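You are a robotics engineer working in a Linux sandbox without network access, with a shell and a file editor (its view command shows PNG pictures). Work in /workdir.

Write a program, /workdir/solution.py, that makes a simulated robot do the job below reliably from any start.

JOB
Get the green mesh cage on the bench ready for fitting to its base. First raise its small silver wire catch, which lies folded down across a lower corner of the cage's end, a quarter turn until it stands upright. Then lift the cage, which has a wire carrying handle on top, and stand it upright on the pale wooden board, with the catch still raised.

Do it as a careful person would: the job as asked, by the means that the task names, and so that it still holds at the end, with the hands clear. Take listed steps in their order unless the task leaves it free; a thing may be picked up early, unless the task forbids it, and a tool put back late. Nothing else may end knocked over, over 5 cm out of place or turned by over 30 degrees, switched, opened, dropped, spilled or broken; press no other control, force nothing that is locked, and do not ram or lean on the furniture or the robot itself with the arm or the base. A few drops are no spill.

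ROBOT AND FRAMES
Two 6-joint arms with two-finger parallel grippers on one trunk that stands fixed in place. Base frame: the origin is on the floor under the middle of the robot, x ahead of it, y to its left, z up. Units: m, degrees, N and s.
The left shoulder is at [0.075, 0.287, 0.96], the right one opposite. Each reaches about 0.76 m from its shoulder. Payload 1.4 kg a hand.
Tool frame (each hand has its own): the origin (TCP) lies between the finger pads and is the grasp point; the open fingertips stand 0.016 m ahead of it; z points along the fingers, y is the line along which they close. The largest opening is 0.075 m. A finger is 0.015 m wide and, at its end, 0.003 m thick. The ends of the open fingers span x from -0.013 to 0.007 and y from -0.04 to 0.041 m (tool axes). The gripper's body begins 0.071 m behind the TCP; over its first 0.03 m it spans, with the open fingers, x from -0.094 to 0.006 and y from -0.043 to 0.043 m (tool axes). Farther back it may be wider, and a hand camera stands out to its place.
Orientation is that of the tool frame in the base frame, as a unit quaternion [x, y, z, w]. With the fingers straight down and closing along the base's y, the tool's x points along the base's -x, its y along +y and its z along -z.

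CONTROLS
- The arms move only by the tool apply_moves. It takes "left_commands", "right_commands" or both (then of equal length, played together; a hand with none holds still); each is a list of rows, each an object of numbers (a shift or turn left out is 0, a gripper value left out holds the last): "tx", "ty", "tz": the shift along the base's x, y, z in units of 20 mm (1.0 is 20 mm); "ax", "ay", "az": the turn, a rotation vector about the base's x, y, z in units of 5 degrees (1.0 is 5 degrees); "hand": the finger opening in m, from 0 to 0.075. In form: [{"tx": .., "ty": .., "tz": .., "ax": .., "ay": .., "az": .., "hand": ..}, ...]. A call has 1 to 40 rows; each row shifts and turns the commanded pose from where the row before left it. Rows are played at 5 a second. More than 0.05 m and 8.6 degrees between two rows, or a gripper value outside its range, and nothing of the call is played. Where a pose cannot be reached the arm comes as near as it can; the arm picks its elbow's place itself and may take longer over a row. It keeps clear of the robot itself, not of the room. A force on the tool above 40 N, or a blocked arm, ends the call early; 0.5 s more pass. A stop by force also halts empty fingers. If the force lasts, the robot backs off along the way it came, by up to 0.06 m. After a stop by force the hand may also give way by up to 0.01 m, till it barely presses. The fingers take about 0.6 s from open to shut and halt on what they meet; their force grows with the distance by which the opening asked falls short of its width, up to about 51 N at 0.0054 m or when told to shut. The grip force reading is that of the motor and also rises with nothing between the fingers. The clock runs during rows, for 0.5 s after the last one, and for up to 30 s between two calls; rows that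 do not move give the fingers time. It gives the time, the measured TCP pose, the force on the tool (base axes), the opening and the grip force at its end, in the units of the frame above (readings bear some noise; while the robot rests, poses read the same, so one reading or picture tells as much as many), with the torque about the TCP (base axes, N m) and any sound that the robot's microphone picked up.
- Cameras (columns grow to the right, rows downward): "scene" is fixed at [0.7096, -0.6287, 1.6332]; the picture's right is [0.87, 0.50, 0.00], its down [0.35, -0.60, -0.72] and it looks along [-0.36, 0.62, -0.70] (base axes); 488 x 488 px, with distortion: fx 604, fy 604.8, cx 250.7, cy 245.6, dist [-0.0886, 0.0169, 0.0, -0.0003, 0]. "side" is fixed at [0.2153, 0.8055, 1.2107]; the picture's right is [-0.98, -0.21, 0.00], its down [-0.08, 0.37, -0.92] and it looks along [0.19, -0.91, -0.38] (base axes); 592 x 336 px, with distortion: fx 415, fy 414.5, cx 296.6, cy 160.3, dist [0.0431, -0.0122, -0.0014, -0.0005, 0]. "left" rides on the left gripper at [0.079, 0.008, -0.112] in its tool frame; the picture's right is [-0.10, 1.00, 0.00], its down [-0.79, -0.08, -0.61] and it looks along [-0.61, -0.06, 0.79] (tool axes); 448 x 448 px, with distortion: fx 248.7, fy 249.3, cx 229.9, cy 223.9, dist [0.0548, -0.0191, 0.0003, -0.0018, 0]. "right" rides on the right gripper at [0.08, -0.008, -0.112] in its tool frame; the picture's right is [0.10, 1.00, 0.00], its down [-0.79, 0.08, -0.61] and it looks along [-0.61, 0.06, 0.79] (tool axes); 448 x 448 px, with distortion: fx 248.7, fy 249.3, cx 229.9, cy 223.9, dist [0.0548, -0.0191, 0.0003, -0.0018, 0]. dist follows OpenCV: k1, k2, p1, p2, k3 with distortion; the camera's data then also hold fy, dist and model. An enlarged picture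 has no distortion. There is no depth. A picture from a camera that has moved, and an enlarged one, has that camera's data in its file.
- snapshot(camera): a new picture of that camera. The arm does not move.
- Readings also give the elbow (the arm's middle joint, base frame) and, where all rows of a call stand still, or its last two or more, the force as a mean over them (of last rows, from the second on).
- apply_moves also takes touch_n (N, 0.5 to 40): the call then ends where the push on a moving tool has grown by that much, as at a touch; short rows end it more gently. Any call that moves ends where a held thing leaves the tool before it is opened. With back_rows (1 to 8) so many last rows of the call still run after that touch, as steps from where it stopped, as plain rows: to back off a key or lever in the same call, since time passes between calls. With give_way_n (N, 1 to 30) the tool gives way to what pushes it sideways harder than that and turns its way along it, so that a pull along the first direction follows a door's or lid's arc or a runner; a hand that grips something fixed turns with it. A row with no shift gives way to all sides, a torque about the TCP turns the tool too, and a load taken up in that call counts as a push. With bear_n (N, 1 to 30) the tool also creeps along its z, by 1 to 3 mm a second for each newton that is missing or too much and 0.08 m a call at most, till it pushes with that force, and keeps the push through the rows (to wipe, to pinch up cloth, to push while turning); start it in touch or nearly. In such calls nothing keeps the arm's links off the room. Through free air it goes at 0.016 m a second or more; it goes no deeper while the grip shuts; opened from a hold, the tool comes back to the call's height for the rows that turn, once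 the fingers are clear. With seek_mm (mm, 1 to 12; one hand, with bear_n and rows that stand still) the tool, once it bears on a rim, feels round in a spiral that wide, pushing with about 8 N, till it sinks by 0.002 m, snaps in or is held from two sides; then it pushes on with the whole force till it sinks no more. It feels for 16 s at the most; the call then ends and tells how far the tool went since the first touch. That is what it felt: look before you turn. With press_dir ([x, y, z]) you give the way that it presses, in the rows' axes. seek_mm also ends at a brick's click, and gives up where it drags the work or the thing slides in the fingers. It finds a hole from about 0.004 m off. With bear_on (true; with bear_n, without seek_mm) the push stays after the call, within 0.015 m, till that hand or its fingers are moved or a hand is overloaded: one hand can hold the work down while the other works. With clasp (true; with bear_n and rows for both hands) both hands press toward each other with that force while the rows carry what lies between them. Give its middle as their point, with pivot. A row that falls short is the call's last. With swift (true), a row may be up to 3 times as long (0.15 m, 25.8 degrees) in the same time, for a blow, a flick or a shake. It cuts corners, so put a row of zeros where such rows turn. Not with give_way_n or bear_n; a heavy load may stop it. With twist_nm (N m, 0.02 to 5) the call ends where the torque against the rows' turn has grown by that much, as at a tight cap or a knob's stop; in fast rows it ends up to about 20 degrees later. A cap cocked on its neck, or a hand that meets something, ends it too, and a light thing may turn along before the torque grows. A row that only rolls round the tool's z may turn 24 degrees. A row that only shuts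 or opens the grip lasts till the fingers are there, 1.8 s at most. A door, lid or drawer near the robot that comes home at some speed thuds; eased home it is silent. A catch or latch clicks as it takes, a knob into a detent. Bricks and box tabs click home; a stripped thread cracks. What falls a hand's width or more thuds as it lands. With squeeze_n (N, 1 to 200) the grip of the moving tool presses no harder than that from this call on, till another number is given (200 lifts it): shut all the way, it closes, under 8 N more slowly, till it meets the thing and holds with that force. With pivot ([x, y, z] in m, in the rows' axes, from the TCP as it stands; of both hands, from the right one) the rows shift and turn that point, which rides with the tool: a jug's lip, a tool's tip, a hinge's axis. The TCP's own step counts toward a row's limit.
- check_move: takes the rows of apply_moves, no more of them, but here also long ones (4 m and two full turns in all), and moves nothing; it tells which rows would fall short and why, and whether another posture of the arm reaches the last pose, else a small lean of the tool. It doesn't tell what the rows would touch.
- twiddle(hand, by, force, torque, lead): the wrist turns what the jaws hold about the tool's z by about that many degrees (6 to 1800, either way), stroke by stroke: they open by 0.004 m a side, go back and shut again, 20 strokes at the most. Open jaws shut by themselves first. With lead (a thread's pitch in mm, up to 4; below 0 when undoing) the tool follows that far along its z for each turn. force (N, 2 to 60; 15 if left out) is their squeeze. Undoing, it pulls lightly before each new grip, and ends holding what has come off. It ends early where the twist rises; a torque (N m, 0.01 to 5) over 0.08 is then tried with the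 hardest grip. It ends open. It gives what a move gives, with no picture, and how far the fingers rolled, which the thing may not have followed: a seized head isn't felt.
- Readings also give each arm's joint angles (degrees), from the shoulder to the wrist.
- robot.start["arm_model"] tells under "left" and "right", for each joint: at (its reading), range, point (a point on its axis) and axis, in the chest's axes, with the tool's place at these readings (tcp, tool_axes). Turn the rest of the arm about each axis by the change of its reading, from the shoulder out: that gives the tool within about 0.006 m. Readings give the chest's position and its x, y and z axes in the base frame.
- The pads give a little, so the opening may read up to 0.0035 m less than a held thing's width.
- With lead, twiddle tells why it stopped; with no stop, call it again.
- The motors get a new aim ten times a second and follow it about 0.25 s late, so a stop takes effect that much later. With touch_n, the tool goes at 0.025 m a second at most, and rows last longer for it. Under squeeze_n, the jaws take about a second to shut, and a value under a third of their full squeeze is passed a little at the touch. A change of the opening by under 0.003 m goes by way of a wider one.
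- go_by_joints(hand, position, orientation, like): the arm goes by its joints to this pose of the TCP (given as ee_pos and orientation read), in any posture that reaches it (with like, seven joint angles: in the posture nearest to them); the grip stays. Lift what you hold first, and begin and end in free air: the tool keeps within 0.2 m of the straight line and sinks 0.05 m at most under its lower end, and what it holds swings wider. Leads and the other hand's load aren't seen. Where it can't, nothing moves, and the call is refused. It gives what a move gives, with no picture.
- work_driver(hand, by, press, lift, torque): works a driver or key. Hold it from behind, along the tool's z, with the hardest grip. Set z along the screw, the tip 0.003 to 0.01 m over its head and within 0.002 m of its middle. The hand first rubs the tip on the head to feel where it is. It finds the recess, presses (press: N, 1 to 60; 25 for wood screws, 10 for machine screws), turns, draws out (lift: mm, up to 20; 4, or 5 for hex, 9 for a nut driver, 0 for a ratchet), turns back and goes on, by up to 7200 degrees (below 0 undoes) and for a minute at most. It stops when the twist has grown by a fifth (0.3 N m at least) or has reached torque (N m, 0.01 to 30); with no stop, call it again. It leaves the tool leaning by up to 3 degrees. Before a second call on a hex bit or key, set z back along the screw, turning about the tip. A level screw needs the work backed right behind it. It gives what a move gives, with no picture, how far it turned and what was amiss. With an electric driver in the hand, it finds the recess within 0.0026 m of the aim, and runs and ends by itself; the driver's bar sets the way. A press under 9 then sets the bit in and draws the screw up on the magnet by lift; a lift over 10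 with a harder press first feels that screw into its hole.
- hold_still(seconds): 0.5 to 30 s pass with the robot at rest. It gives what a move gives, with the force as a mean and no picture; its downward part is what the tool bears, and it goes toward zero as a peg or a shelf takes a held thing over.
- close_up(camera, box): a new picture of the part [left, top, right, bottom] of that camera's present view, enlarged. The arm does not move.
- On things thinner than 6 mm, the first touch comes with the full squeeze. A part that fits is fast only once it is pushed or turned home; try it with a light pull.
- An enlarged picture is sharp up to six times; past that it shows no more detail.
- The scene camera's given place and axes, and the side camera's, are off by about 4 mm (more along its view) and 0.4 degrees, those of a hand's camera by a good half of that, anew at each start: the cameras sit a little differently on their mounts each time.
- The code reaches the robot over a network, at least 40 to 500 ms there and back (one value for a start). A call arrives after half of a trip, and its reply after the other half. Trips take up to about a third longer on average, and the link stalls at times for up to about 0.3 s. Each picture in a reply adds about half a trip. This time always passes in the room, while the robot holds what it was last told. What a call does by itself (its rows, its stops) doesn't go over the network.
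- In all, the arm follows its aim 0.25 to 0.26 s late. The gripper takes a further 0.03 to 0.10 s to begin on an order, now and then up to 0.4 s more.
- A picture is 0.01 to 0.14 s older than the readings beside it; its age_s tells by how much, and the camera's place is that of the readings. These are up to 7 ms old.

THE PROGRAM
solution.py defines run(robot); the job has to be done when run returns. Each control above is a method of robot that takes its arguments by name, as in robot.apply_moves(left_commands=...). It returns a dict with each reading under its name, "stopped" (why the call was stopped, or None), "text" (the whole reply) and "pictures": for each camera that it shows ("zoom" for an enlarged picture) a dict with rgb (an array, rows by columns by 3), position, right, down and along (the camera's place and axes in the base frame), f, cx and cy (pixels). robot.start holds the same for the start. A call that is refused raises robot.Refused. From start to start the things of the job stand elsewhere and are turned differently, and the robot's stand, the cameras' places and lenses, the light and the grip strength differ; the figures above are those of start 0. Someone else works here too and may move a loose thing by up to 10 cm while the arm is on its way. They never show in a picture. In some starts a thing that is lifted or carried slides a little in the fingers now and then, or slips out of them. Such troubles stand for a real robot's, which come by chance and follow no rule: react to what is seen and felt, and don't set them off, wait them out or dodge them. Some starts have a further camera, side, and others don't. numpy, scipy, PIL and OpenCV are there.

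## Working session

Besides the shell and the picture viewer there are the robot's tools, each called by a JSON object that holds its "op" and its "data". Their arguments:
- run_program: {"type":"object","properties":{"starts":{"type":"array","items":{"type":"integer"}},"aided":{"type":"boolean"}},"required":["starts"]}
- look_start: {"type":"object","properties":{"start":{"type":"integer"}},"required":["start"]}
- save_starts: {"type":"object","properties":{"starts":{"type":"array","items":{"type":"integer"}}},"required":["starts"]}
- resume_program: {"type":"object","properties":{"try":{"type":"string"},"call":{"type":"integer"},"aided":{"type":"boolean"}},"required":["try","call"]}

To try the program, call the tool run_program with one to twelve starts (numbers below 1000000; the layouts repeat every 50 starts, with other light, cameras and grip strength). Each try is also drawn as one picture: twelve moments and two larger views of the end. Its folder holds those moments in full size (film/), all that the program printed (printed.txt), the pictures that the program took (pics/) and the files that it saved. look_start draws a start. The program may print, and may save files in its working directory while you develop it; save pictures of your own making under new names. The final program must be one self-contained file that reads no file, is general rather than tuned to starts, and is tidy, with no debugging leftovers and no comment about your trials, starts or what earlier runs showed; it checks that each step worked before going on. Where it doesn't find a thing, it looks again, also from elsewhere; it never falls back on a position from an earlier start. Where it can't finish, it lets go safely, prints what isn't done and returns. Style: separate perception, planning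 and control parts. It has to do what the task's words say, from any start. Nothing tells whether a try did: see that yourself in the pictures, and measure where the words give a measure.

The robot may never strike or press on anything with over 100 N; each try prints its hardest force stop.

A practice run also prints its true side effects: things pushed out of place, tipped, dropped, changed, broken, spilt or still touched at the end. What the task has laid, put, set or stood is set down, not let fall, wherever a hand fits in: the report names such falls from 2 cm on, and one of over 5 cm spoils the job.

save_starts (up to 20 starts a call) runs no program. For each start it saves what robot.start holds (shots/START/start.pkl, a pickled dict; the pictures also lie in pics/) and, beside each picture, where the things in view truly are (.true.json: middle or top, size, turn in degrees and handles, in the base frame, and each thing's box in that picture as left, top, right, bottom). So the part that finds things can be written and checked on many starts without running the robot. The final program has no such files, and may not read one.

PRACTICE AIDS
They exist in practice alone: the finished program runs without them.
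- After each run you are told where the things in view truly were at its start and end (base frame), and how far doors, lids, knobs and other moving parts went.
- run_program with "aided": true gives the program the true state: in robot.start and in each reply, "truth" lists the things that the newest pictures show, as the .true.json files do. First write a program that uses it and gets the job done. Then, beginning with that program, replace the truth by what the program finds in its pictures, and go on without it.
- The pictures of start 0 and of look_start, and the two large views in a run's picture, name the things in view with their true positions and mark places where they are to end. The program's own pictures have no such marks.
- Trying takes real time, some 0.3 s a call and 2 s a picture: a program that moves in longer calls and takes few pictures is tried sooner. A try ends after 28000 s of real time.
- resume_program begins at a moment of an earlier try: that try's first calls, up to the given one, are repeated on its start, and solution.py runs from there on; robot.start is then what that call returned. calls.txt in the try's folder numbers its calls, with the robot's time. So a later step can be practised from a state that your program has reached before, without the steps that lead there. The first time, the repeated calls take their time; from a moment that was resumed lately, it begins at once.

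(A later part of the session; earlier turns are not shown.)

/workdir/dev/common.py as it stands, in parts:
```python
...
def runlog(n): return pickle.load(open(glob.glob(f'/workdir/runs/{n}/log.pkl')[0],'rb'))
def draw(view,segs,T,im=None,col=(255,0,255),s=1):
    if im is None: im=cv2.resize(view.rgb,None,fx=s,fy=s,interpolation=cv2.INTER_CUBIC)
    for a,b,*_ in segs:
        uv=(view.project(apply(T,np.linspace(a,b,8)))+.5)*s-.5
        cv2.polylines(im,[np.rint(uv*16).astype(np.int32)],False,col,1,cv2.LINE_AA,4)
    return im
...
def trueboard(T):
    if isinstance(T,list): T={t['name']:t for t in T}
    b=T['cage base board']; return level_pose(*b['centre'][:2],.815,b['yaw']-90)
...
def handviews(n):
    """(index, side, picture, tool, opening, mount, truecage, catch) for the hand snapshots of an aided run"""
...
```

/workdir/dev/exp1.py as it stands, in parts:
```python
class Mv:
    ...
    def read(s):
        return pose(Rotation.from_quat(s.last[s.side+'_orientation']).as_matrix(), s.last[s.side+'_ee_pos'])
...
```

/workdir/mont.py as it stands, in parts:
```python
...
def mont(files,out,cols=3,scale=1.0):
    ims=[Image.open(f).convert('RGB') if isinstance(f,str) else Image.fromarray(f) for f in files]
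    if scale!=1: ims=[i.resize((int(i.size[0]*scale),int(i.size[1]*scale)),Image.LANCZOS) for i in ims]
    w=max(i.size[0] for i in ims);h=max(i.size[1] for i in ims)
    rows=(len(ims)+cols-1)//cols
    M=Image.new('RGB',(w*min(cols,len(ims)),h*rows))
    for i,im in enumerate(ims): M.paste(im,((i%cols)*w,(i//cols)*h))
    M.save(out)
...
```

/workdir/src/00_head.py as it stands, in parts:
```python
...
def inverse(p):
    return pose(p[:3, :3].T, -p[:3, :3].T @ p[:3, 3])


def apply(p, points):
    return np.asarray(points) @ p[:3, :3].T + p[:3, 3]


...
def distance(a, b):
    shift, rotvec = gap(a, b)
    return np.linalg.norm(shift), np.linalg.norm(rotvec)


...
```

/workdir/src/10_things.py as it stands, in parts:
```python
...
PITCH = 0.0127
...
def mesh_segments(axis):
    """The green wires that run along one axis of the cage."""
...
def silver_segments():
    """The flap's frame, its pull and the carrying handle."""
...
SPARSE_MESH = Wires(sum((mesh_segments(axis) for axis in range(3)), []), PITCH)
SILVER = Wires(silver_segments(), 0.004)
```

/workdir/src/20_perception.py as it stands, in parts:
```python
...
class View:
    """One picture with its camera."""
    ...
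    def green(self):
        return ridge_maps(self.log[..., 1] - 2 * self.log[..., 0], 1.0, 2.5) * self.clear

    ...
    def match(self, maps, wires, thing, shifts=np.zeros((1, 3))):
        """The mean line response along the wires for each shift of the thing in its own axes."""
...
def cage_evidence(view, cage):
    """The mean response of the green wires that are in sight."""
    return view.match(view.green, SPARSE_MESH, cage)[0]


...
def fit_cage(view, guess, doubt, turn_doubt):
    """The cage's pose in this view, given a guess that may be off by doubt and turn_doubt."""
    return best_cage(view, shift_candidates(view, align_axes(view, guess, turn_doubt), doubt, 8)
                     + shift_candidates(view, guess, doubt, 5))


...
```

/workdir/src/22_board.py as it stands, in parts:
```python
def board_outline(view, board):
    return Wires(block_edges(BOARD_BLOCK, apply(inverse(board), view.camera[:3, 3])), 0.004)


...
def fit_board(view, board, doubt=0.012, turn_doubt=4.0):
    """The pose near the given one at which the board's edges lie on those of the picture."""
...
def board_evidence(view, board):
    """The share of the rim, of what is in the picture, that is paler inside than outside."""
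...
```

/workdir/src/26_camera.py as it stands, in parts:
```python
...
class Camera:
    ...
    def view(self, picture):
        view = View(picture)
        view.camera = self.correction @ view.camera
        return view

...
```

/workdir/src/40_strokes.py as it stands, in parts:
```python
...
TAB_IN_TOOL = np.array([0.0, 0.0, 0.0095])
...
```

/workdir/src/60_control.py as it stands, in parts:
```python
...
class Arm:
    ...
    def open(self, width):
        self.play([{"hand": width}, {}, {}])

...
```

```bash
cd /workdir && cat src/45_carry.py src/60_control.py
```

```text
CARRY_HEIGHT = BENCH_Z + 0.031
HOLD_OPENING = 0.024
WIRE_IN_TOOL = np.array([-0.003, 0.0, 0.003])
GOOD_SLACK = 7.0
FOOTPRINT = Wires(chain((-0.065, 0.115, 0), (0.065, 0.115, 0), (0.073, -0.135, 0), (-0.065, -0.135, 0),
                        (-0.065, 0.115, 0)), 0.015).points
Carry = collections.namedtuple("Carry", "slack side hold goal")


def handle_holds():
    """Tool poses in the cage's frame whose jaws close across the handle, and their tilts."""
    down = np.column_stack([Y, X, -Z])
    rotations = np.array([turn(Y * roll) @ turn(X * pitch) @ turn(Z * half) @ down
                          for roll in range(-45, 46, 15) for pitch in range(-56, 57, 14) for half in (0, 180)])
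    holds = pose(rotations, HANDLE - rotations @ WIRE_IN_TOOL)
    holds = holds[hand_room(holds, cage_boxes(pose())[:1], HOLD_OPENING) > 0.002]
    return holds, np.degrees(np.arccos(-holds[:, 2, 2]))


HOLDS, HOLD_TILTS = handle_holds()


def way_out(hold):
    """The direction, in the cage's frame, in which the open jaws leave the handle."""
    return -unit(hold[:3, 2] * [1, 0.5, 1])


def at_height(cage, height):
    return level_pose(*cage[:2, 3], height, yaw_of(cage))


def carry_slack(model, holds, cage, goal):
    """For each hold, the arm's least slack while it takes the cage to the goal."""
    lifted, above = at_height(cage, CARRY_HEIGHT), at_height(goal, CARRY_HEIGHT)
    stations = np.array([cage, goal, lifted] + between(lifted, above, 0.06, 15))
    tools = stations[:, None] @ holds
    return np.where(hand_room(tools, STAND, HOLD_OPENING) > 0.01, model.slack(tools), -90).min(0)


def plan_carry(models, cage, goals):
    """The best arm, hold and goal for taking the cage to one of the goals in one go."""
    options = []
    for (side, model), goal in itertools.product(models.items(), goals):
        slack = carry_slack(model, HOLDS, cage, goal)
        merit = np.minimum(slack, 16) - HOLD_TILTS / 12 - abs(wrap(yaw_of(goal) - yaw_of(cage))) / 40
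        options.append((merit.max(), Carry(slack[merit.argmax()], side, HOLDS[merit.argmax()], goal)))
    return max(options, key=lambda option: option[0])[1]


def seats(board):
    """The two poses in which the cage stands wholly on the board."""
    return [board, board @ pose(turn(Z * 180))]


def free_ground(cage, board):
    """The outline of the part of the bench that the two things, and the gap between them, take up."""
    points = np.vstack([apply(cage, FOOTPRINT), apply(board, list(itertools.product(*zip(*BOARD_BLOCK))))])
    return ConvexHull(points[:, :2]).equations


def resting_places(cage, board, ground):
    """Poses on the bench where the cage can be put down for a while, and the cost of each."""
    ticks = np.arange(-8, 9) * 0.025
    x, y, yaw = np.array(list(itertools.product(ticks, ticks, np.arange(-165, 181, 15)))).T
    places = pose(turn(np.outer(yaw + yaw_of(cage), Z)),
                  np.column_stack([x + cage[0, 3], y + cage[1, 3], np.full_like(x, BENCH_Z)]))
    rims = FOOTPRINT @ np.swapaxes(places[:, :3, :3], 1, 2) + places[:, None, :3, 3]
    beyond = (rims[..., :2] @ ground[:, :2].T + ground[:, 2]).max((1, 2))
    middle = (places[:, :2, 3] @ ground[:, :2].T + ground[:, 2]).max(1)
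    keep = (beyond < 0.08) & (middle < -0.04) & (board_box(board).distance(rims).min(1) > 0.025)
    cost = 12 * np.maximum(beyond, 0) + 2 * np.hypot(x, y) + np.abs(yaw) / 250
    return places[keep], cost[keep]


def linking_slack(models, cages, places):
    """For each cage pose and place, the slack of the best hold that suits both."""
    return np.max([np.minimum(model.slack(np.array(cages)[:, None, None] @ HOLDS),
                              model.slack(places[:, None] @ HOLDS)).max(-1) for model in models.values()], 0)


def plan_staging(models, cage, board, ground, angle):
    """A carry to a nearby place on the bench where the catch can be reached, or None."""
    places, costs = resting_places(cage, board, ground)
    reachable = linking_slack(models, [cage], places)[0]
    costs = costs + 0.1 * np.maximum(12 - reachable, 0)
    best, best_cost = None, np.inf
    for index in np.argsort(costs):
        if costs[index] + 2.6 > best_cost:
            break
        shift, turned = distance(cage, places[index])
        if reachable[index] < 3 or (shift < 0.02 and turned < 10):
            continue
        cost = costs[index] + plan_strokes(models, dict.fromkeys(models, places[index]),
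                                           STAND + [board_box(board)], angle, GOOD_SLACK + 4)[0]
        if cost < best_cost:
            carry = plan_carry(models, cage, [places[index]])
            if carry.slack >= 3:
                best, best_cost = carry, cost
    return best


def plan_delivery(models, cage, board, ground):
    """A carry onto the board or, if no arm can do that in one go, to a place on the way; or None."""
    direct = plan_carry(models, cage, seats(board))
    if direct.slack >= GOOD_SLACK:
        return direct
    places, costs = resting_places(cage, board, ground)
    askew = board @ pose(turn(np.outer(np.arange(0, 360, 15), Z)))
    places, costs = np.concatenate([places, askew]), np.r_[costs, np.ones(len(askew))]
    there, *onward = linking_slack(models, [cage] + seats(board), places)
    merit = np.minimum(np.minimum(there, np.max(onward, 0)), 14) - 5 * costs - 100 * (there < 3)
    for index in np.argsort(-merit)[:30]:
        first = plan_carry(models, cage, [places[index]])
        second = plan_carry(models, places[index], seats(board))
        if first.slack >= 3 and min(first.slack, second.slack) > direct.slack + 2:
            return first
    return direct if direct.slack > 0 else None


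# ======================================================================================
# Control
# ======================================================================================

class Setback(Exception):
    """A step did not work out; the job is taken up again from a fresh look."""


class Arm:
    """One arm. Moves are sent as steps from where it is read to be, which takes up its sag."""

    def __init__(self, robot, side):
        self.robot, self.side = robot, side
        self.model = ArmModel(robot.start, side)
        self.note(robot.start)
        view = View(robot.start["pictures"][side])
        self.mount = Mount(inverse(self.tool) @ view.camera)
        self.mount.learn(view, self.opening)

    def note(self, reply):
        self.tool = pose(Rotation.from_quat(reply[self.side + "_orientation"]).as_matrix(),
                         reply[self.side + "_ee_pos"])
        self.opening = reply[self.side + "_opening"]

    def play(self, rows, **options):
        for first in range(0, len(rows), 40):
            reply = self.robot.apply_moves(**{self.side + "_commands": rows[first:first + 40]}, **options)
            self.note(reply)
            if reply["stopped"]:
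                raise Setback(f"the {self.side} arm stopped: {reply['stopped']}")

    def follow(self, path, step, step_turn):
        """Move through the poses, by at most step and step_turn a row, easing in and out."""
        path = [self.tool] + list(path)
        effort = np.cumsum([0] + [max(np.divide(distance(a, b), (step, step_turn))) + 1e-9
                                  for a, b in zip(path, path[1:])])
        count = int(effort[-1]) + 2
        strides = np.r_[0.5, np.ones(count - 2), 0.5]
        places = np.interp(np.cumsum(strides) / strides.sum() * effort[-1], effort, np.arange(len(path)))
        rows, last = [], self.tool
        for place in places:
            index = min(int(place), len(path) - 2)
            here = blend(path[index], path[index + 1], place - index)
            shift, rotvec = gap(last, here)
            rows.append(dict(zip(("tx", "ty", "tz", "ax", "ay", "az"), map(float, (*shift / 0.02, *rotvec / 5)))))
            last = here
        self.play(rows + [{}])

    def move(self, tool, step=0.008):
        self.follow([tool], step, 4)

    def travel(self, goal, boxes):
        path = plan_transit(self.model, self.tool, goal, boxes, self.opening)
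        if path is None:
            raise Setback(f"the {self.side} arm has no free path")
        self.follow(path, 0.04, 8)

    def open(self, width):
        self.play([{"hand": width}, {}, {}])

    def shut(self, squeeze):
        self.play([{"hand": 0.0}, {}, {}], squeeze_n=squeeze)

    def look(self, learn=False):
        """A view from the hand camera, placed by the arm's reading, without the gripper."""
        picture = self.robot.snapshot(camera=self.side)["pictures"][self.side]
        if learn:
            self.mount.learn(View(picture), self.opening)
        return self.mount.view(picture, self.tool, self.opening)
```

```bash
cd /workdir && cat src/70_job.py dev/logwrap.py
```

```text
UPRIGHT = 84.0
TAB_SQUEEZE, HANDLE_SQUEEZE = 12, 200
FACE_WIDTHS, EDGE_WIDTHS, HANDLE_WIDTHS = (0.0005, 0.0035), (0.005, 0.0095), (0.0006, 0.007)


class Job:
    """What is known of the bench, and the steps that change it."""

    def __init__(self, robot):
        self.robot = robot
        self.arms = {side: Arm(robot, side) for side in ("left", "right")}
        self.models = {side: arm.model for side, arm in self.arms.items()}
        self.cameras = [Camera(robot, name) for name in ("scene", "side") if name in robot.start["pictures"]]
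        self.cage = self.board = self.ground = None
        self.sighted = {}  # the cage as each hand camera last saw it, in the frame of that arm's readings
        self.angle = 0.0
        self.deliveries = 0

    # ---------------------------------------------------------------- looking

    def cage_for(self, side):
        return self.sighted.get(side, self.cage)

    def obstacles(self, side):
        if self.cage is None or self.board is None:
            return STAND + [Box(pose(), (0.2, -1, 0), (1, 1, BENCH_Z + 0.15))]
        return STAND + [board_box(self.board)] + cage_boxes(self.cage_for(side))

    def floor_under(self, cage):
        over = self.board is not None and (np.abs(apply(inverse(self.board), cage[:3, 3])[:2]) < BOARD_HALF).all()
        return BENCH_Z + BOARD_THICKNESS * over

    def rest_arms(self, but=None):
        for side, arm in self.arms.items():
            if arm is not but and distance(arm.tool, rest_pose(arm.model))[0] > 0.04:
                arm.travel(rest_pose(arm.model), self.obstacles(side))

    def viewpoints(self):
        """The fixed cameras and then, for as long as more are asked for, the hand cameras."""
        yield from self.cameras
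        for side, arm in self.arms.items():
            self.rest_arms(but=arm)
            for lookout in lookout_poses(arm.model):
                arm.travel(lookout, self.obstacles(side))
                yield Camera(self.robot, side)

    def survey(self):
        """With the arms out of the way, find the cage and the board and read the catch's angle."""
        self.rest_arms()
        cage = board = None
        scores = []
        for camera in self.viewpoints():
            found = camera.find_cage([known for known in (cage, self.cage) if known is not None][:1])
            if found is not None:
                if not camera.calibrated and cage is not None and distance(found, cage)[1] < 10:
                    camera.calibrate(found, cage)
                elif not camera.calibrated:
                    found = camera.level(found, self.floor_under(found))
                cage = found if cage is None else cage
                scores.append(camera.catch_scores(cage))
            if board is None:
                board = find_board(camera.view(camera.picture), [] if self.board is None else [self.board])
            if cage is not None and board is not None and camera not in self.cameras[:-1]:
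                break
        else:
            raise Setback(f"the {'cage' if cage is None else 'board'} was not found")
        if self.cage is None or distance(self.cage, cage)[0] > 0.02 or distance(self.cage, cage)[1] > 5:
            self.sighted = {}
        self.cage, self.board = cage, board
        if self.ground is None:
            self.ground = free_ground(cage, board)
        self.read_catch([score for score in scores if score is not None])
        self.rest_arms()

    def read_catch(self, scores):
        """Change the catch's believed angle where the pictures clearly show another."""
        if scores:
            total = np.mean(scores, 0)
            if total.max() > total[np.abs(CATCH_ANGLES - np.clip(self.angle, 0, 90)) <= 5].max() + 0.05:
                self.angle = CATCH_ANGLES[total.argmax()]

    def sight(self, arm, doubt=None, learn=False):
        """Find the cage in the hand's camera: close to where it was, or within doubt of that."""
        view, guess = arm.look(learn), self.cage_for(arm.side)
        cage = fit_cage(view, guess, doubt, 7) if doubt else track_cage(view, guess)
        if not doubt and cage_evidence(view, cage) < SEEN + 0.03:
            cage = fit_cage(view, guess, 0.02, 4)
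        if cage_evidence(view, cage) < SEEN:
            self.sighted.pop(arm.side, None)
            raise Setback(f"the {arm.side} hand's camera does not see the cage where it should be")
        self.sighted[arm.side] = cage
        return view

    def watch_cage(self):
        """Measure the pose of the cage in the hand with the fixed camera that sees it best."""
        sightings = []
        for camera in self.cameras:
            if camera.calibrated and all(evidence < 2 * SEEN for _, _, evidence in sightings):
                sightings.append(camera.sight_cage(self.cage))
        _, cage, evidence = max(sightings, key=lambda sighting: sighting[2], default=(None, None, 0))
        if evidence > SEEN:
            self.cage = cage

    def watch_board(self):
        """Look for the board again, and return how it has moved."""
        for camera in self.cameras:
            board = find_board(camera.look(), [self.board])
            if board is not None:
                board = min(seats(board), key=lambda seat: distance(seat, self.board)[1])
                motion, self.board = board @ inverse(self.board), board
                return motion
        return pose()

    # ---------------------------------------------------------------- reaching

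    def poise(self, arm, grip, way, opening):
        """Bring the open jaws near a grip, given in the cage's frame, and find the cage from there."""
        self.rest_arms(but=arm)
        if arm.opening > 0.05:
            arm.look(learn=True)
        arm.open(opening)
        cage, boxes = self.cage_for(arm.side), self.obstacles(arm.side)
        arm.travel(plan_standoff(arm.model, cage @ grip, cage[:3, :3] @ way, boxes, opening), boxes)
        view = self.sight(arm, doubt=0.03, learn=True)
        if distance(cage @ grip, self.sighted[arm.side] @ grip)[0] > 0.04:
            raise Setback("the cage is not where it was")
        return view

    def close_in(self, arm, grip, way):
        """Steer the open jaws onto the grip by the hand's camera, in shrinking steps."""
        for back, tolerance in ((0.018, 0.005), (0.006, 0.003), (0.0, 0.002)):
            target = shifted(grip, back * way)
            for _ in range(5):
                arm.move(self.sighted[arm.side] @ target, 0.004 + back / 4)
                self.sight(arm, learn=back > 0.01)
                miss = np.abs(gap(target, inverse(self.sighted[arm.side]) @ arm.tool)[0]).max()
                if miss < tolerance:
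                    break
            if miss > 2 * tolerance:
                raise Setback(f"the {arm.side} hand does not get to its grip")

    def let_go(self, arm, way, opening):
        arm.open(opening)
        arm.move(shifted(arm.tool, self.cage_for(arm.side)[:3, :3] @ way * 0.025))

    # ---------------------------------------------------------------- the catch

    def next_stroke(self, least_slack, ready=None):
        strokes = plan_strokes(self.models, {side: self.cage_for(side) for side in self.arms},
                               STAND + [board_box(self.board)], self.angle, least_slack, ready)[1]
        return strokes[0] if strokes else None

    def feel_catch(self, arm, pinch, doubt=None):
        """Check that the jaws hold the tab, and tell the catch's angle from where they are."""
        low, high = FACE_WIDTHS if pinch.by_faces else EDGE_WIDTHS
        if not low < arm.opening < high:
            raise Setback("the jaws do not hold the catch")
        self.sight(arm, doubt)
        self.angle = pinch.angle(inverse(self.sighted[arm.side]) @ arm.tool, self.angle)

    def twist(self, arm, stroke):
        """Swing the held tab up to the stroke's end."""
        for _ in range(3):
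            path = twist_path(self.sighted[arm.side], arm.tool, stroke.end - self.angle)
            path = path[np.minimum.accumulate(arm.model.slack(path)) > 0]
            if not len(path):
                break
            self.angle += gap(arm.tool, path[-1])[1] @ self.sighted[arm.side][:3, 1]
            arm.follow(path, 0.004, 4)
            self.feel_catch(arm, stroke.pinch, doubt=0.015)
            if self.angle > stroke.end - 5:
                break

    def raise_catch(self):
        ready = None
        for _ in range(10):
            stroke = self.next_stroke(2.0, ready)
            if stroke is None:
                raise Setback("the catch is out of reach")
            arm, grip = self.arms[stroke.side], stroke.pinch.tool(self.angle)
            if ready and (ready.side, ready.pinch) == (stroke.side, stroke.pinch):
                try:
                    self.close_in(arm, grip, -Y)
                    arm.shut(TAB_SQUEEZE)
                    self.feel_catch(arm, stroke.pinch)
                    self.twist(arm, stroke)
                finally:
                    self.let_go(arm, -Y, PINCH_OPENING)
                ready = None
            else:
                view = self.poise(arm, grip, -Y, PINCH_OPENING)
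                self.read_catch([catch_scores(view, self.sighted[arm.side])])
                ready = stroke
            if self.angle >= UPRIGHT:
                return

    # ---------------------------------------------------------------- carrying

    def holds_handle(self, arm):
        return HANDLE_WIDTHS[0] < arm.opening < HANDLE_WIDTHS[1]

    def tote(self, arm, goal, step=0.015):
        """Move the held cage to a pose, and look where it has got to."""
        cage, tool = self.cage, arm.tool
        offset = apply(tool, WIRE_IN_TOOL) - apply(cage, HANDLE)
        hold = inverse(shifted(cage, offset)) @ tool
        path = shifted(np.array(between(cage, goal, 0.01, 3)), offset) @ hold
        if arm.model.slack(path).min() < min(arm.model.slack(tool), 0) - 1:
            raise Setback(f"the {arm.side} arm cannot take the cage there")
        try:
            arm.follow(path, step, 4)
        finally:
            self.cage = shifted(arm.tool @ inverse(hold), -offset)
        if not self.holds_handle(arm):
            raise Setback("the cage has left the fingers")
        self.watch_cage()

    def fly(self, arm, goal):
        """Take the held cage to just above the goal, low and level, checking it on the way."""
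        self.tote(arm, at_height(self.cage, CARRY_HEIGHT), 0.008)
        for station in between(at_height(self.cage, CARRY_HEIGHT), at_height(goal, CARRY_HEIGHT), 0.1, 30):
            if cage_corners(self.cage)[:, 2].min() < CARRY_HEIGHT - 0.008:
                self.tote(arm, at_height(self.cage, CARRY_HEIGHT), 0.008)
            self.tote(arm, station)

    def land(self, arm, goal):
        """Line the held cage up over the goal and lower it until it stands."""
        for height in (0.013, 0.007):
            for _ in range(4):
                self.tote(arm, shifted(goal, height * Z), 0.005)
                if np.abs(cage_corners(self.cage) - cage_corners(goal))[:, :2].max() < height / 2:
                    break
        for _ in range(4):
            self.tote(arm, at_height(self.cage, goal[2, 3] - 0.002), 0.003)
            if self.cage[2, 3] < goal[2, 3] + 0.002:
                break

    def carry(self, plan):
        """Take the cage by its handle to the plan's goal, or else put it back where it was."""
        arm, way, goal, origin = self.arms[plan.side], way_out(plan.hold), plan.goal, self.cage
        follows_board = self.floor_under(goal) > BENCH_Z
        self.poise(arm, plan.hold, way, HOLD_OPENING)
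        try:
            self.close_in(arm, plan.hold, way)
            arm.shut(HANDLE_SQUEEZE)
            if not self.holds_handle(arm):
                raise Setback("the jaws do not hold the handle")
            self.watch_cage()
            self.sighted = {}
            try:
                for _ in range(3):
                    self.fly(arm, goal)
                    motion = self.watch_board()
                    goal = motion @ goal if follows_board else goal
                    if np.linalg.norm((goal - self.cage)[:2, 3]) < 0.03:
                        break
                self.land(arm, goal)
            except Setback:
                if self.holds_handle(arm):
                    self.fly(arm, origin)
                    self.land(arm, origin)
                raise
        finally:
            self.let_go(arm, way, HOLD_OPENING)

    # ---------------------------------------------------------------- the whole

    def is_placed(self):
        """Whether the cage stands level on the board; a wider overhang passes once it was redone."""
        corners = apply(inverse(self.board), cage_corners(self.cage))
        overhang = (np.abs(corners[:, :2]) - BOARD_HALF).max()
        return tilt_of(self.cage) < 2.5 and overhang < (0.003 if self.deliveries < 3 else 0.012)

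    def step(self):
        """Look, and do the next thing that is needed. Returns True once nothing is."""
        self.survey()
        if self.angle < UPRIGHT and self.next_stroke(4.5):
            self.raise_catch()
            return False
        if self.angle < UPRIGHT:
            print("The catch is out of reach where the cage stands; turning the cage to face an arm.")
            plan = plan_staging(self.models, self.cage, self.board, self.ground, self.angle)
        elif self.is_placed():
            return True
        else:
            plan = plan_delivery(self.models, self.cage, self.board, self.ground)
            self.deliveries += 1
        if plan is None:
            raise Setback("no arm can carry the cage from where it stands")
        self.carry(plan)
        return False


def run(robot):
    job = Job(robot)
    for _ in range(14):
        try:
            if job.step():
                print("Done: the catch is raised and the cage stands on the board.")
                return
        except (Setback, robot.Refused) as setback:
            print(f"Setback: {setback}.")
    print("Not done")

# ---- dev only ----
import pickle as _pickle, time as _time
_inner_run = run
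_dbg = open('dbg.txt','w'); _L=[None]
def _p(*a): print(*a,file=_dbg,flush=True)
def _ps(c): return 'None' if c is None else f'({c[0,3]*1e3:.0f},{c[1,3]*1e3:.0f},{c[2,3]*1e3:.1f} y{yaw_of(c):.1f} t{tilt_of(c):.1f})'
def _tr():
    for n,k,r in _L[0].log[:-4:-1]:
        T={t['name']:t for t in r.get('truth',[])}
        if 'mesh cage' in T:
            c=T['mesh cage']; return f"TRUE {c['handles'][0][:2]} z{c['foot_top_z'][0]} y{c['yaw']} t{c['tilt']} c{T.get('green cage catch',{}).get('now')} f{T.get('green cage flap',{}).get('now')}"
    return ''
def _wrap(cls,name,after):
    f=getattr(cls,name)
    def g(s,*a,**k):
        pre=dict(getattr(s,'sighted',{}),cage=getattr(s,'cage',None))
        try: r=f(s,*a,**k)
        except Exception as e: _p(f'#{len(_L[0].log)-1}',name,'RAISED',repr(e),_tr()); raise
        _p(f'#{len(_L[0].log)-1}',name,after(s,r,pre,*a,**k)); return r
    setattr(cls,name,g)
def _sight(s,v,pre,arm,*a,**k):
    c=s.sighted[arm.side]; g=pre.get(arm.side,pre['cage']); t=inverse(c)@arm.tool
    return f"{arm.side[0]} e{cage_evidence(v,c):.2f} d{distance(inverse(g)@arm.tool,t)[0]*1e3:.0f} r{distance(g,c)[1]:.1f} tip{np.round(apply(t,TAB_IN_TOOL)*1e3,1)} o{arm.opening} sl{arm.model.slack(arm.tool):.0f} {_tr()}"
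_wrap(Job,'sight',_sight)
_wrap(Job,'survey',lambda s,r,pre:f'cage{_ps(s.cage)} board{_ps(s.board)} angle {s.angle} {_tr()}')
_wrap(Job,'read_catch',lambda s,r,pre,sc:str([(float(CATCH_ANGLES[x.argmax()]),round(float(x.max()),2),round(float(x[abs(CATCH_ANGLES-CATCH_ANGLES[x.argmax()])>10].max()),2)) for x in sc])+f' -> {s.angle}')
_wrap(Job,'feel_catch',lambda s,r,pre,*a,**k:f'{s.angle:.1f}')
_wrap(Job,'next_stroke',lambda s,r,pre,*a,**k:r and (r.side,r.pinch.skew,r.pinch.pitch,round(r.end)))
_wrap(Job,'tote',lambda s,r,pre,arm,goal,*a,**k:f'goal{_ps(goal)} got{_ps(s.cage)} o{arm.opening} sl{arm.model.slack(arm.tool):.0f} {_tr()}')
_wrap(Job,'watch_board',lambda s,r,pre:_ps(s.board))
_wrap(Job,'carry',lambda s,r,pre,p:f'{p.side} sl{p.slack:.0f} tilt{180-tilt_of(p.hold):.0f} {_tr()}')
_wrap(Camera,'sight_cage',lambda s,r,pre,g,*a,**k:f'  {s.name} e{r[2]:.2f} d{distance(g,r[1])[0]*1e3:.0f} r{distance(g,r[1])[1]:.1f}')
class _Log:
    def __init__(s, robot):
        s._r = robot; s.start = robot.start; s.Refused = robot.Refused; s.log = [('start', {}, robot.start)]
    def __getattr__(s, name):
        f = getattr(s._r, name)
        def g(**k):
            r = f(**k); s.log.append((name, k, {a: b for a, b in dict(r).items()})); return r
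        return g
def run(robot):
    L = _L[0] = _Log(robot)
    try: _inner_run(L)
    finally: _pickle.dump(L.log, open('log.pkl', 'wb')); _p('cpu',_time.process_time())
```

```bash
cd /workdir && ls runs/011_start6 && wc -l runs/011_start6/dbg.txt && cut -c1-190 runs/011_start6/dbg.txt | head -120
```

```text
calls.txt
dbg.txt
film
film.png
log.pkl
pics
printed.txt
solution.py
169 runs/011_start6/dbg.txt
#4 sight_cage   scene e0.37 d1 r0.1
#7 sight_cage   side e0.41 d14 r0.3
#8 read_catch [(0.0, 0.41, 0.28), (0.0, 0.35, 0.21)] -> 0.0
#8 survey cage(477,3,800.0 y-67.4 t0.0) board(438,246,815.0 y9.0 t0.0) angle 0.0 TRUE [0.475, 0.003] z0.8 y-67.0 t0 c-0.0 fNone
#8 next_stroke ('right', 0, 40, 56)
#8 next_stroke ('right', 0, 40, 56)
#12 sight RAISED Setback("the right hand's camera does not see the cage where it should be") TRUE [0.475, 0.003] z0.8 y-67.0 t0 c-0.0 f-0.0
#15 sight_cage   scene e0.37 d12 r0.1
#18 sight_cage   side e0.42 d14 r0.2
#19 read_catch [(0.0, 0.4, 0.27), (0.0, 0.37, 0.23)] -> 0.0
#19 survey cage(477,2,800.1 y-67.4 t0.0) board(437,246,815.0 y9.0 t0.0) angle 0.0 TRUE [0.475, 0.003] z0.8 y-67.0 t0 c-0.0 fNone
#19 next_stroke ('right', 0, 40, 56)
#19 next_stroke ('right', 0, 40, 56)
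#22 sight RAISED Setback("the right hand's camera does not see the cage where it should be") TRUE [0.475, 0.003] z0.8 y-67.0 t0 c-0.0 f-0.0
#25 sight_cage   scene e0.37 d12 r0.1
#28 sight_cage   side e0.41 d14 r0.3
#29 read_catch [(0.0, 0.4, 0.27), (0.0, 0.37, 0.23)] -> 0.0
#29 survey cage(477,2,800.1 y-67.4 t0.0) board(438,246,815.0 y8.8 t0.0) angle 0.0 TRUE [0.475, 0.003] z0.8 y-67.0 t0 c-0.0 fNone
#29 next_stroke ('right', 0, 40, 56)
#29 next_stroke ('right', 0, 40, 56)
#32 sight RAISED Setback("the right hand's camera does not see the cage where it should be") TRUE [0.475, 0.003] z0.8 y-67.0 t0 c-0.0 f-0.0
#35 sight_cage   scene e0.37 d12 r0.1
#38 sight_cage   side e0.41 d14 r0.2
#39 read_catch [(0.0, 0.4, 0.27), (0.0, 0.37, 0.24)] -> 0.0
#39 survey cage(477,2,800.1 y-67.4 t0.0) board(437,246,815.0 y9.0 t0.0) angle 0.0 TRUE [0.475, 0.003] z0.8 y-67.0 t0 c-0.0 fNone
#39 next_stroke ('right', 0, 40, 56)
#39 next_stroke ('right', 0, 40, 56)
#42 sight RAISED Setback("the right hand's camera does not see the cage where it should be") TRUE [0.475, 0.003] z0.8 y-67.0 t0 c-0.0 f-0.0
#45 sight_cage   scene e0.37 d1 r0.1
#48 sight_cage   side e0.41 d13 r0.2
#49 read_catch [(0.0, 0.4, 0.27), (0.0, 0.37, 0.22)] -> 0.0
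#49 survey cage(477,3,800.0 y-67.4 t0.0) board(438,246,815.0 y8.8 t0.0) angle 0.0 TRUE [0.475, 0.003] z0.8 y-67.0 t0 c-0.0 fNone
#49 next_stroke ('right', 0, 40, 56)
#49 next_stroke ('right', 0, 40, 56)
#52 sight RAISED Setback("the right hand's camera does not see the cage where it should be") TRUE [0.475, 0.003] z0.8 y-67.0 t0 c-0.0 f-0.0
#55 sight_cage   scene e0.37 d12 r0.1
#58 sight_cage   side e0.41 d14 r0.2
#59 read_catch [(0.0, 0.4, 0.27), (0.0, 0.36, 0.24)] -> 0.0
#59 survey cage(477,2,800.1 y-67.4 t0.0) board(438,246,815.0 y9.0 t0.0) angle 0.0 TRUE [0.475, 0.003] z0.8 y-67.0 t0 c-0.0 fNone
#59 next_stroke ('right', 0, 40, 56)
#59 next_stroke ('right', 0, 40, 56)
#62 sight RAISED Setback("the right hand's camera does not see the cage where it should be") TRUE [0.475, 0.003] z0.8 y-67.0 t0 c-0.0 f-0.0
#65 sight_cage   scene e0.37 d12 r0.1
#68 sight_cage   side e0.41 d14 r0.3
#69 read_catch [(0.0, 0.4, 0.27), (0.0, 0.35, 0.23)] -> 0.0
#69 survey cage(477,2,800.1 y-67.4 t0.0) board(438,246,815.0 y9.0 t0.0) angle 0.0 TRUE [0.475, 0.003] z0.8 y-67.0 t0 c-0.0 fNone
#69 next_stroke ('right', 0, 40, 56)
#69 next_stroke ('right', 0, 40, 56)
#72 sight RAISED Setback("the right hand's camera does not see the cage where it should be") TRUE [0.475, 0.003] z0.8 y-67.0 t0 c-0.0 f-0.0
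#75 sight_cage   scene e0.37 d12 r0.1
#78 sight_cage   side e0.41 d14 r0.2
#79 read_catch [(0.0, 0.4, 0.27), (0.0, 0.36, 0.22)] -> 0.0
#79 survey cage(477,3,800.0 y-67.4 t0.0) board(437,246,815.0 y9.0 t0.0) angle 0.0 TRUE [0.475, 0.003] z0.8 y-67.0 t0 c-0.0 fNone
#79 next_stroke ('right', 0, 40, 56)
#79 next_stroke ('right', 0, 40, 56)
#82 sight r e0.25 d13 r3.8 tip[  77.  -156.6   29.1] o0.0199 sl22 TRUE [0.475, 0.003] z0.8 y-67.0 t0 c-0.0 f-0.0
#82 read_catch [(0.0, 0.31, 0.22)] -> 0.0
#82 next_stroke ('right', 0, 40, 56)
#84 sight r e0.32 d4 r0.9 tip[  45.2 -152.9   27.3] o0.0199 sl23 TRUE [0.475, 0.003] z0.8 y-67.0 t0 c-0.0 f-0.0
#86 sight r e0.35 d1 r0.2 tip[  40.6 -138.2   31.8] o0.0199 sl26 TRUE [0.475, 0.003] z0.8 y-67.0 t0 c-0.0 f-0.0
#88 sight r e0.35 d1 r0.4 tip[  40.1 -134.9   29.7] o0.0199 sl27 TRUE [0.475, 0.003] z0.8 y-67.0 t0 c-0.0 f-0.0
#90 sight r e0.30 d1 r0.3 tip[  41.3 -134.3   29.9] o0.0013 sl27 TRUE [0.475, 0.004] z0.8 y-68.0 t0 c0.2 f0.1
#90 feel_catch 0.5
#92 sight r e0.27 d2 r2.2 tip[  52.7 -134.    52.8] o0.0013 sl19 TRUE [0.479, 0.007] z0.8 y-69.0 t0 c56.9 f-0.0
#92 feel_catch 57.7
#94 next_stroke ('right', -90, 40, 92)
#97 sight r e0.45 d9 r3.0 tip[  88.8 -164.9  117.3] o0.0203 sl37 TRUE [0.479, 0.007] z0.8 y-69.0 t0 c57.0 f-0.0
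#97 read_catch [(55.0, 0.35, 0.27)] -> 57.72222222229573
#97 next_stroke ('right', -90, 40, 92)
#99 sight r e0.43 d7 r0.5 tip[  53.3 -145.6   56.2] o0.0203 sl37 TRUE [0.479, 0.007] z0.8 y-69.0 t0 c57.0 f-0.0
#101 sight r e0.41 d0 r0.4 tip[  52.2 -148.3   53.4] o0.0203 sl35 TRUE [0.479, 0.007] z0.8 y-69.0 t0 c57.0 f-0.0
#103 sight r e0.45 d2 r0.4 tip[  53.  -142.1   54.4] o0.0203 sl36 TRUE [0.479, 0.007] z0.8 y-69.0 t0 c57.0 f-0.0
#105 sight r e0.43 d0 r0.2 tip[  54.9 -134.8   52.7] o0.0203 sl38 TRUE [0.479, 0.007] z0.8 y-69.0 t0 c57.0 f-0.0
#107 sight r e0.42 d0 r0.1 tip[  54.  -132.8   52.8] o0.007 sl38 TRUE [0.479, 0.007] z0.8 y-69.0 t0 c57.2 f0.1
#107 feel_catch 56.7
#109 sight r e0.32 d7 r1.7 tip[  68.3 -133.    57.6] o0.0069 sl28 TRUE [0.481, 0.003] z0.8 y-69.0 t3 c90.0 f0.1
#109 feel_catch 88.5
#114 sight_cage   scene e0.37 d12 r0.0
#117 sight_cage   side e0.36 d4 r0.2
#118 read_catch [(90.0, 0.51, 0.27), (90.0, 0.37, 0.29)] -> 88.50000000004687
#118 survey cage(486,9,800.1 y-68.9 t0.0) board(437,246,815.0 y8.8 t0.0) angle 88.50000000004687 TRUE [0.484, 0.009] z0.8 y-69.0 t0 c90.0 fNone
#122 sight l e0.48 d3 r4.2 tip[-26.4  -1.8 176.3] o0.0236 sl19 TRUE [0.484, 0.009] z0.8 y-69.0 t0 c90.0 f-0.0
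#124 sight l e0.52 d1 r0.1 tip[ -2.7  -1.  149.4] o0.0236 sl21 TRUE [0.484, 0.009] z0.8 y-69.0 t0 c90.0 f-0.0
#126 sight l e0.52 d1 r0.1 tip[  0.8  -3.8 133.8] o0.0236 sl22 TRUE [0.484, 0.009] z0.8 y-69.0 t0 c90.0 f-0.0
#128 sight l e0.52 d0 r0.1 tip[  3.   -4.4 129.9] o0.0236 sl22 TRUE [0.484, 0.009] z0.8 y-69.0 t0 c90.0 f-0.0
#130 sight_cage   scene e0.41 d1 r0.4
#131 sight_cage   side e0.47 d2 r0.5
#133 sight_cage   scene e0.41 d1 r0.4
#134 sight_cage   side e0.46 d1 r0.4
#134 tote goal(487,7,831.0 y-69.3 t0.0) got(483,11,822.1 y-69.2 t1.0) o0.003 sl16 TRUE [0.483, 0.009] z0.819 y-69.0 t1 c90.0 f-0.0
#136 sight_cage   scene e0.40 d1 r0.6
#137 sight_cage   side e0.44 d1 r0.1
#137 tote goal(483,11,831.0 y-69.2 t0.0) got(481,12,823.3 y-69.5 t1.2) o0.003 sl16 TRUE [0.482, 0.01] z0.82 y-69.0 t2 c90.0 f-0.0
#139 sight_cage   scene e0.39 d2 r0.8
#140 sight_cage   side e0.45 d2 r0.5
#140 tote goal(468,90,831.0 y-43.2 t0.0) got(463,86,831.7 y-43.9 t0.4) o0.003 sl47 TRUE [0.46, 0.088] z0.831 y-44.0 t0 c90.0 f-0.0
#142 sight_cage   scene e0.44 d2 r1.2
#142 tote goal(452,168,831.0 y-17.2 t0.0) got(451,169,834.0 y-17.2 t1.0) o0.003 sl30 TRUE [0.447, 0.169] z0.833 y-17.0 t1 c90.0 f-0.0
#144 sight_cage   scene e0.47 d1 r0.9
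#144 tote goal(437,246,831.0 y8.8 t0.0) got(442,246,834.8 y8.6 t1.3) o0.003 sl14 TRUE [0.437, 0.245] z0.834 y9.0 t1 c90.0 f-0.0
#145 watch_board (438,246,815.0 y9.0 t0.0)
#147 sight_cage   scene e0.46 d1 r0.2
#147 tote goal(438,246,828.0 y9.0 t0.0) got(438,248,831.9 y9.2 t0.6) o0.003 sl13 TRUE [0.435, 0.248] z0.832 y9.0 t1 c90.0 f-0.0
#149 sight_cage   scene e0.46 d1 r0.1
#149 tote goal(438,246,822.0 y9.0 t0.0) got(433,247,821.3 y9.4 t0.6) o0.003 sl13 TRUE [0.433, 0.247] z0.821 y9.0 t1 c90.0 f-0.0
#151 sight_cage   scene e0.46 d0 r0.3
#151 tote goal(438,246,822.0 y9.0 t0.0) got(437,246,821.6 y9.4 t0.3) o0.003 sl13 TRUE [0.435, 0.247] z0.822 y9.0 t0 c90.0 f-0.0
#153 sight_cage   scene e0.48 d1 r0.2
#153 tote goal(437,246,813.0 y9.4 t0.0) got(439,246,815.7 y9.4 t0.2) o0.003 sl13 TRUE [0.437, 0.247] z0.816 y9.0 t0 c90.0 f-0.0
#155 carry left sl15 tilt30 TRUE [0.437, 0.247] z0.815 y9.0 t0 c90.0 f0.1
#158 sight_cage   scene e0.51 d2 r0.3
#161 sight_cage   side e0.35 d1 r0.2
#165 sight_cage   left e0.34 d13 r3.1
#169 sight_cage   left e0.51 d5 r2.7
#173 sight_cage   left e0.04 d19 r5.5
#174 sight_cage   left e0.56 d29 r3.7
#179 sight_cage   right e0.02 d108 r7.9
#180 sight_cage   right e0.39 d30 r3.5
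#184 sight_cage   right e0.03 d50 r1.3
#185 sight_cage   right e0.42 d32 r3.5
```

```bash
cd /workdir && cat dev/common.py mont.py; ls runs/011_start6/pics | head -20
```

```text
import sys, glob, json, pickle, time
sys.path.insert(0,'/workdir')
from mont import mont
for _f in sorted(glob.glob('/workdir/src/*.py')): exec(compile(open(_f).read(),_f,'exec'),globals())
np.set_printoptions(suppress=True,linewidth=200,precision=3)
def truth(st):
    T={}
    for f in glob.glob(f'/workdir/shots/{st}/pics/*.true.json'):
        for t in json.load(open(f))['things']: T[t['name']]=t
    return T
def truecage(T):
    if isinstance(T,list): T={t['name']:t for t in T}
    h=T['mesh cage']['handles'][0]
    return level_pose(h[0],h[1],h[2]-.135,T['mesh cage']['yaw'])
def shot(st): return pickle.load(open(f'/workdir/shots/{st}/start.pkl','rb'))
def runlog(n): return pickle.load(open(glob.glob(f'/workdir/runs/{n}/log.pkl')[0],'rb'))
def draw(view,segs,T,im=None,col=(255,0,255),s=1):
    if im is None: im=cv2.resize(view.rgb,None,fx=s,fy=s,interpolation=cv2.INTER_CUBIC)
    for a,b,*_ in segs:
        uv=(view.project(apply(T,np.linspace(a,b,8)))+.5)*s-.5
        cv2.polylines(im,[np.rint(uv*16).astype(np.int32)],False,col,1,cv2.LINE_AA,4)
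    return im
def toolpose(r,side): return pose(Rotation.from_quat(r[side+'_orientation']).as_matrix(), r[side+'_ee_pos'])
def trueboard(T):
    if isinstance(T,list): T={t['name']:t for t in T}
    b=T['cage base board']; return level_pose(*b['centre'][:2],.815,b['yaw']-90)
def things(r): return {t['name']:t for t in r.get('truth',[])}
def handviews(n):
    """(index, side, picture, tool, opening, mount, truecage, catch) for the hand snapshots of an aided run"""
    L=runlog(n); last=L[0][2]; M={}; out=[]; TC=None; th=0
    for side in ('left','right'):
        v=View(last['pictures'][side]); M[side]=Mount(inverse(toolpose(last,side))@v.camera); M[side].learn(v,last[side+'_opening'])
    for i,(nm,k,r) in enumerate(L):
        if 'right_ee_pos' in r: last=r
        T=things(r)
        if 'mesh cage' in T: TC=truecage(T)
        if 'green cage catch' in T: th=T['green cage catch']['now']
        if nm=='snapshot' and k['camera'] in M:
            s=k['camera']; out.append((i,s,r['pictures'][s],toolpose(last,s),last[s+'_opening'],M[s],TC,th))
    return out
import sys
from PIL import Image
def mont(files,out,cols=3,scale=1.0):
    ims=[Image.open(f).convert('RGB') if isinstance(f,str) else Image.fromarray(f) for f in files]
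    if scale!=1: ims=[i.resize((int(i.size[0]*scale),int(i.size[1]*scale)),Image.LANCZOS) for i in ims]
    w=max(i.size[0] for i in ims);h=max(i.size[1] for i in ims)
    rows=(len(ims)+cols-1)//cols
    M=Image.new('RGB',(w*min(cols,len(ims)),h*rows))
    for i,im in enumerate(ims): M.paste(im,((i%cols)*w,(i//cols)*h))
    M.save(out)
if __name__=='__main__':
    mont(sys.argv[4:],sys.argv[1],int(sys.argv[2]),float(sys.argv[3]))
000_left.json
000_left.png
000_right.json
000_right.png
000_scene.json
000_scene.png
000_side.json
000_side.png
004_scene.json
004_scene.png
005_zoom.json
005_zoom.png
006_zoom.json
006_zoom.png
008_side.json
008_side.png
009_zoom.json
009_zoom.png
010_zoom.json
010_zoom.png
```

```bash
cd /workdir && cat > dev/t_r11.py <<'E'
exec(open('/workdir/dev/common.py').read())
H=handviews('011_start6'); L=runlog('011_start6')
ims=[]
for i,s,p,tool,op,M,TC,th in H:
    if i in (12,22,82):
        ims.append(p['rgb'])
for i in (157,160,164):
    print(L[i][0],L[i][1]); ims.append(list(L[i][2]['pictures'].values())[0]['rgb'])
mont(ims,'/tmp/a.png',3)
E
python dev/t_r11.py
```

```text
snapshot {'camera': 'scene'}
snapshot {'camera': 'side'}
snapshot {'camera': 'left'}
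```

View /tmp/a.png

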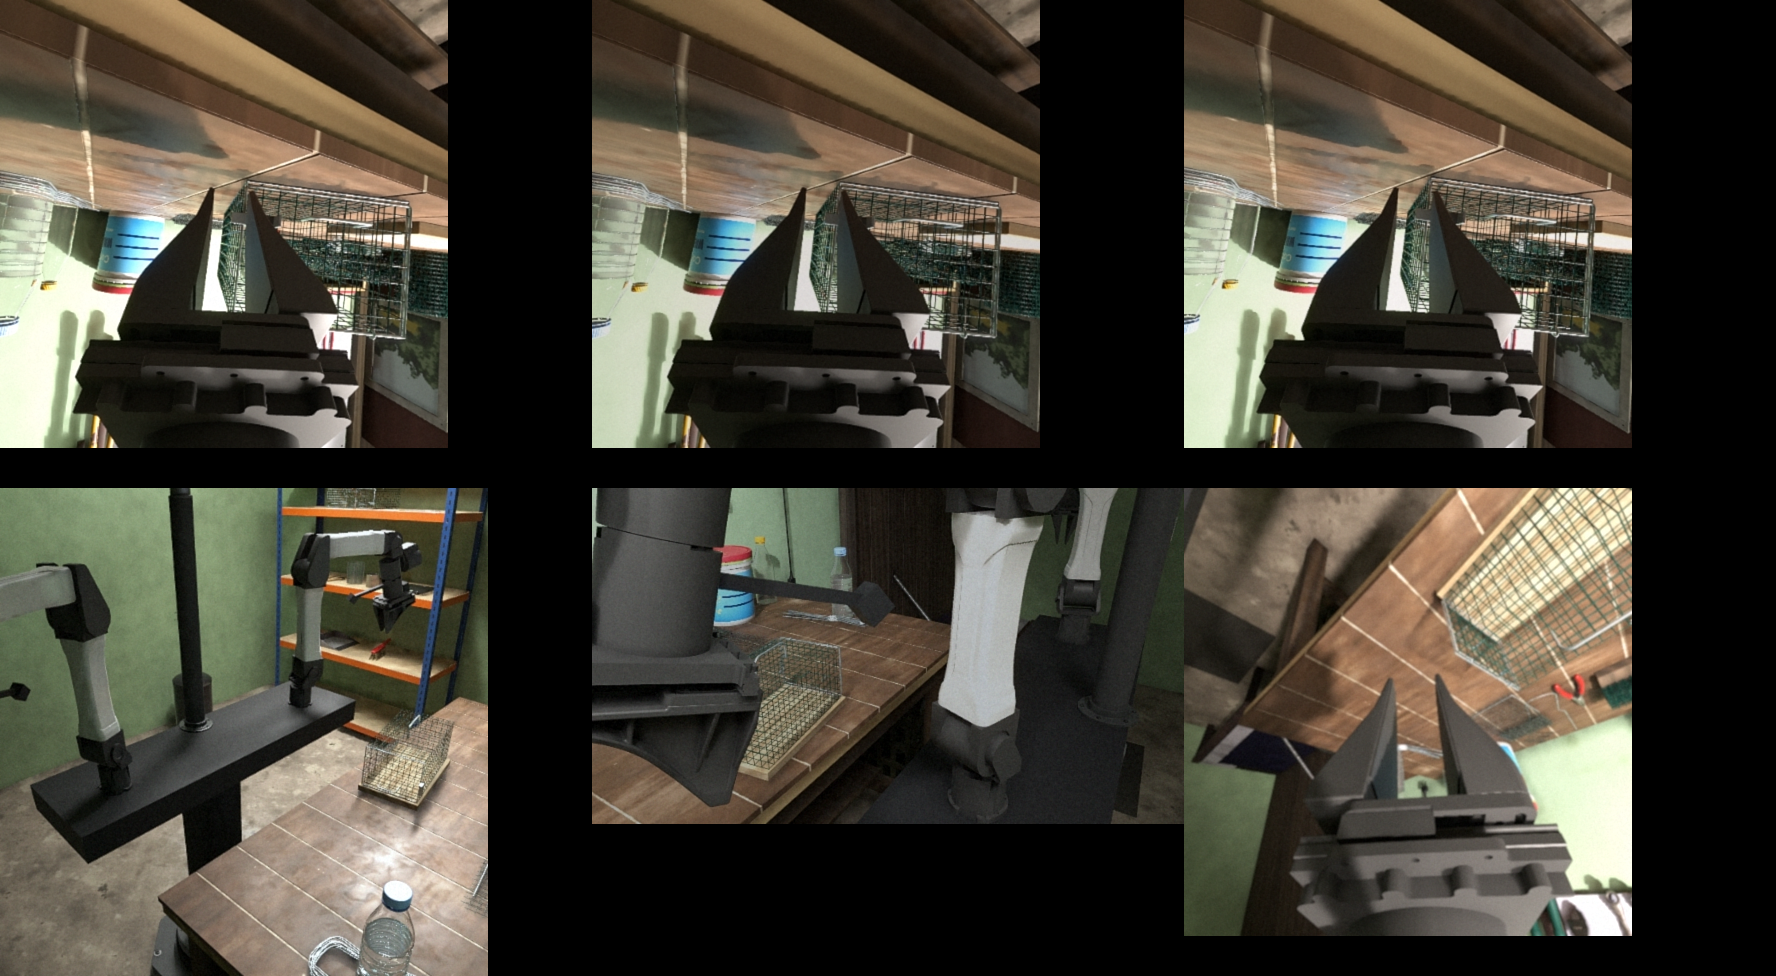

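```bash
cd /workdir && cat > dev/t_r11.py <<'E'
exec(open('/workdir/dev/common.py').read())
H=handviews('011_start6'); L=runlog('011_start6')
ims=[]
for i,s,p,tool,op,M,TC,th in H:
    if i in (12,22,32,82):
        v=M.view(p,tool,op)
        c=fit_cage(v,TC,0.03,7)
        t=inverse(c)@tool
        sh=PITCH*np.array([(1,0,0),(-1,0,0),(0,1,0),(0,-1,0),(0,0,1),(0,0,-1),(.5,0,0),(0,0,.5),(.5,.5,.5)])
        print(i,cage_evidence(v,c),distance(c,TC),apply(t,TAB_IN_TOOL)*1e3, v.match(v.green,SPARSE_MESH,c,sh), v.match(v.silver,SILVER,c))
        if i in (12,82):
            ims.append(draw(v,silver_segments()+mesh_segments(2),c,s=2)[300:750,350:896])
            ims.append(cv2.resize(np.uint8(np.clip(v.green.max(0),0,1)*255),None,fx=2,fy=2)[300:750,350:896])
            ims.append(cv2.resize(v.rgb,None,fx=2,fy=2,interpolation=cv2.INTER_CUBIC)[300:750,350:896])
mont(ims,'/tmp/a.png',3)
v=View(L[157][2]['pictures']['scene']); b=trueboard(L[157][2]['truth'])
f=fit_board(v,b); print(board_evidence(v,f),distance(f,b),v.match(v.broad_edges, board_outline(v, f), f))
E
python dev/t_r11.py
```

```text
12 0.22878078050976702 (np.float64(0.02033867765203801), np.float64(3.9111851303890197)) [  77.264 -156.13    25.899] [ 0.116  0.156  0.062  0.071  0.153  0.192  0.017  0.165 -0.108] [0.157]
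22 0.15768955077763455 (np.float64(0.019170184760795562), np.float64(2.104366985871994)) [  50.922 -162.761   22.847] [ 0.116  0.113  0.063  0.04   0.123  0.159  0.037  0.068 -0.047] [0.154]
32 0.1771869088688792 (np.float64(0.01859460277221709), np.float64(2.406718095953014)) [  49.402 -160.241   22.724] [ 0.115  0.144  0.056  0.051  0.135  0.164  0.054  0.059 -0.018] [0.16]
82 0.1763410467209638 (np.float64(0.02156531159503072), np.float64(4.4859268246115676)) [  81.072 -157.84    29.286] [ 0.056  0.058  0.13   0.14   0.098  0.139  0.009  0.073 -0.048] [0.278]
0.5460526315789473 (np.float64(0.010688779163215993), np.float64(1.5000000000000002)) [0.388]
```

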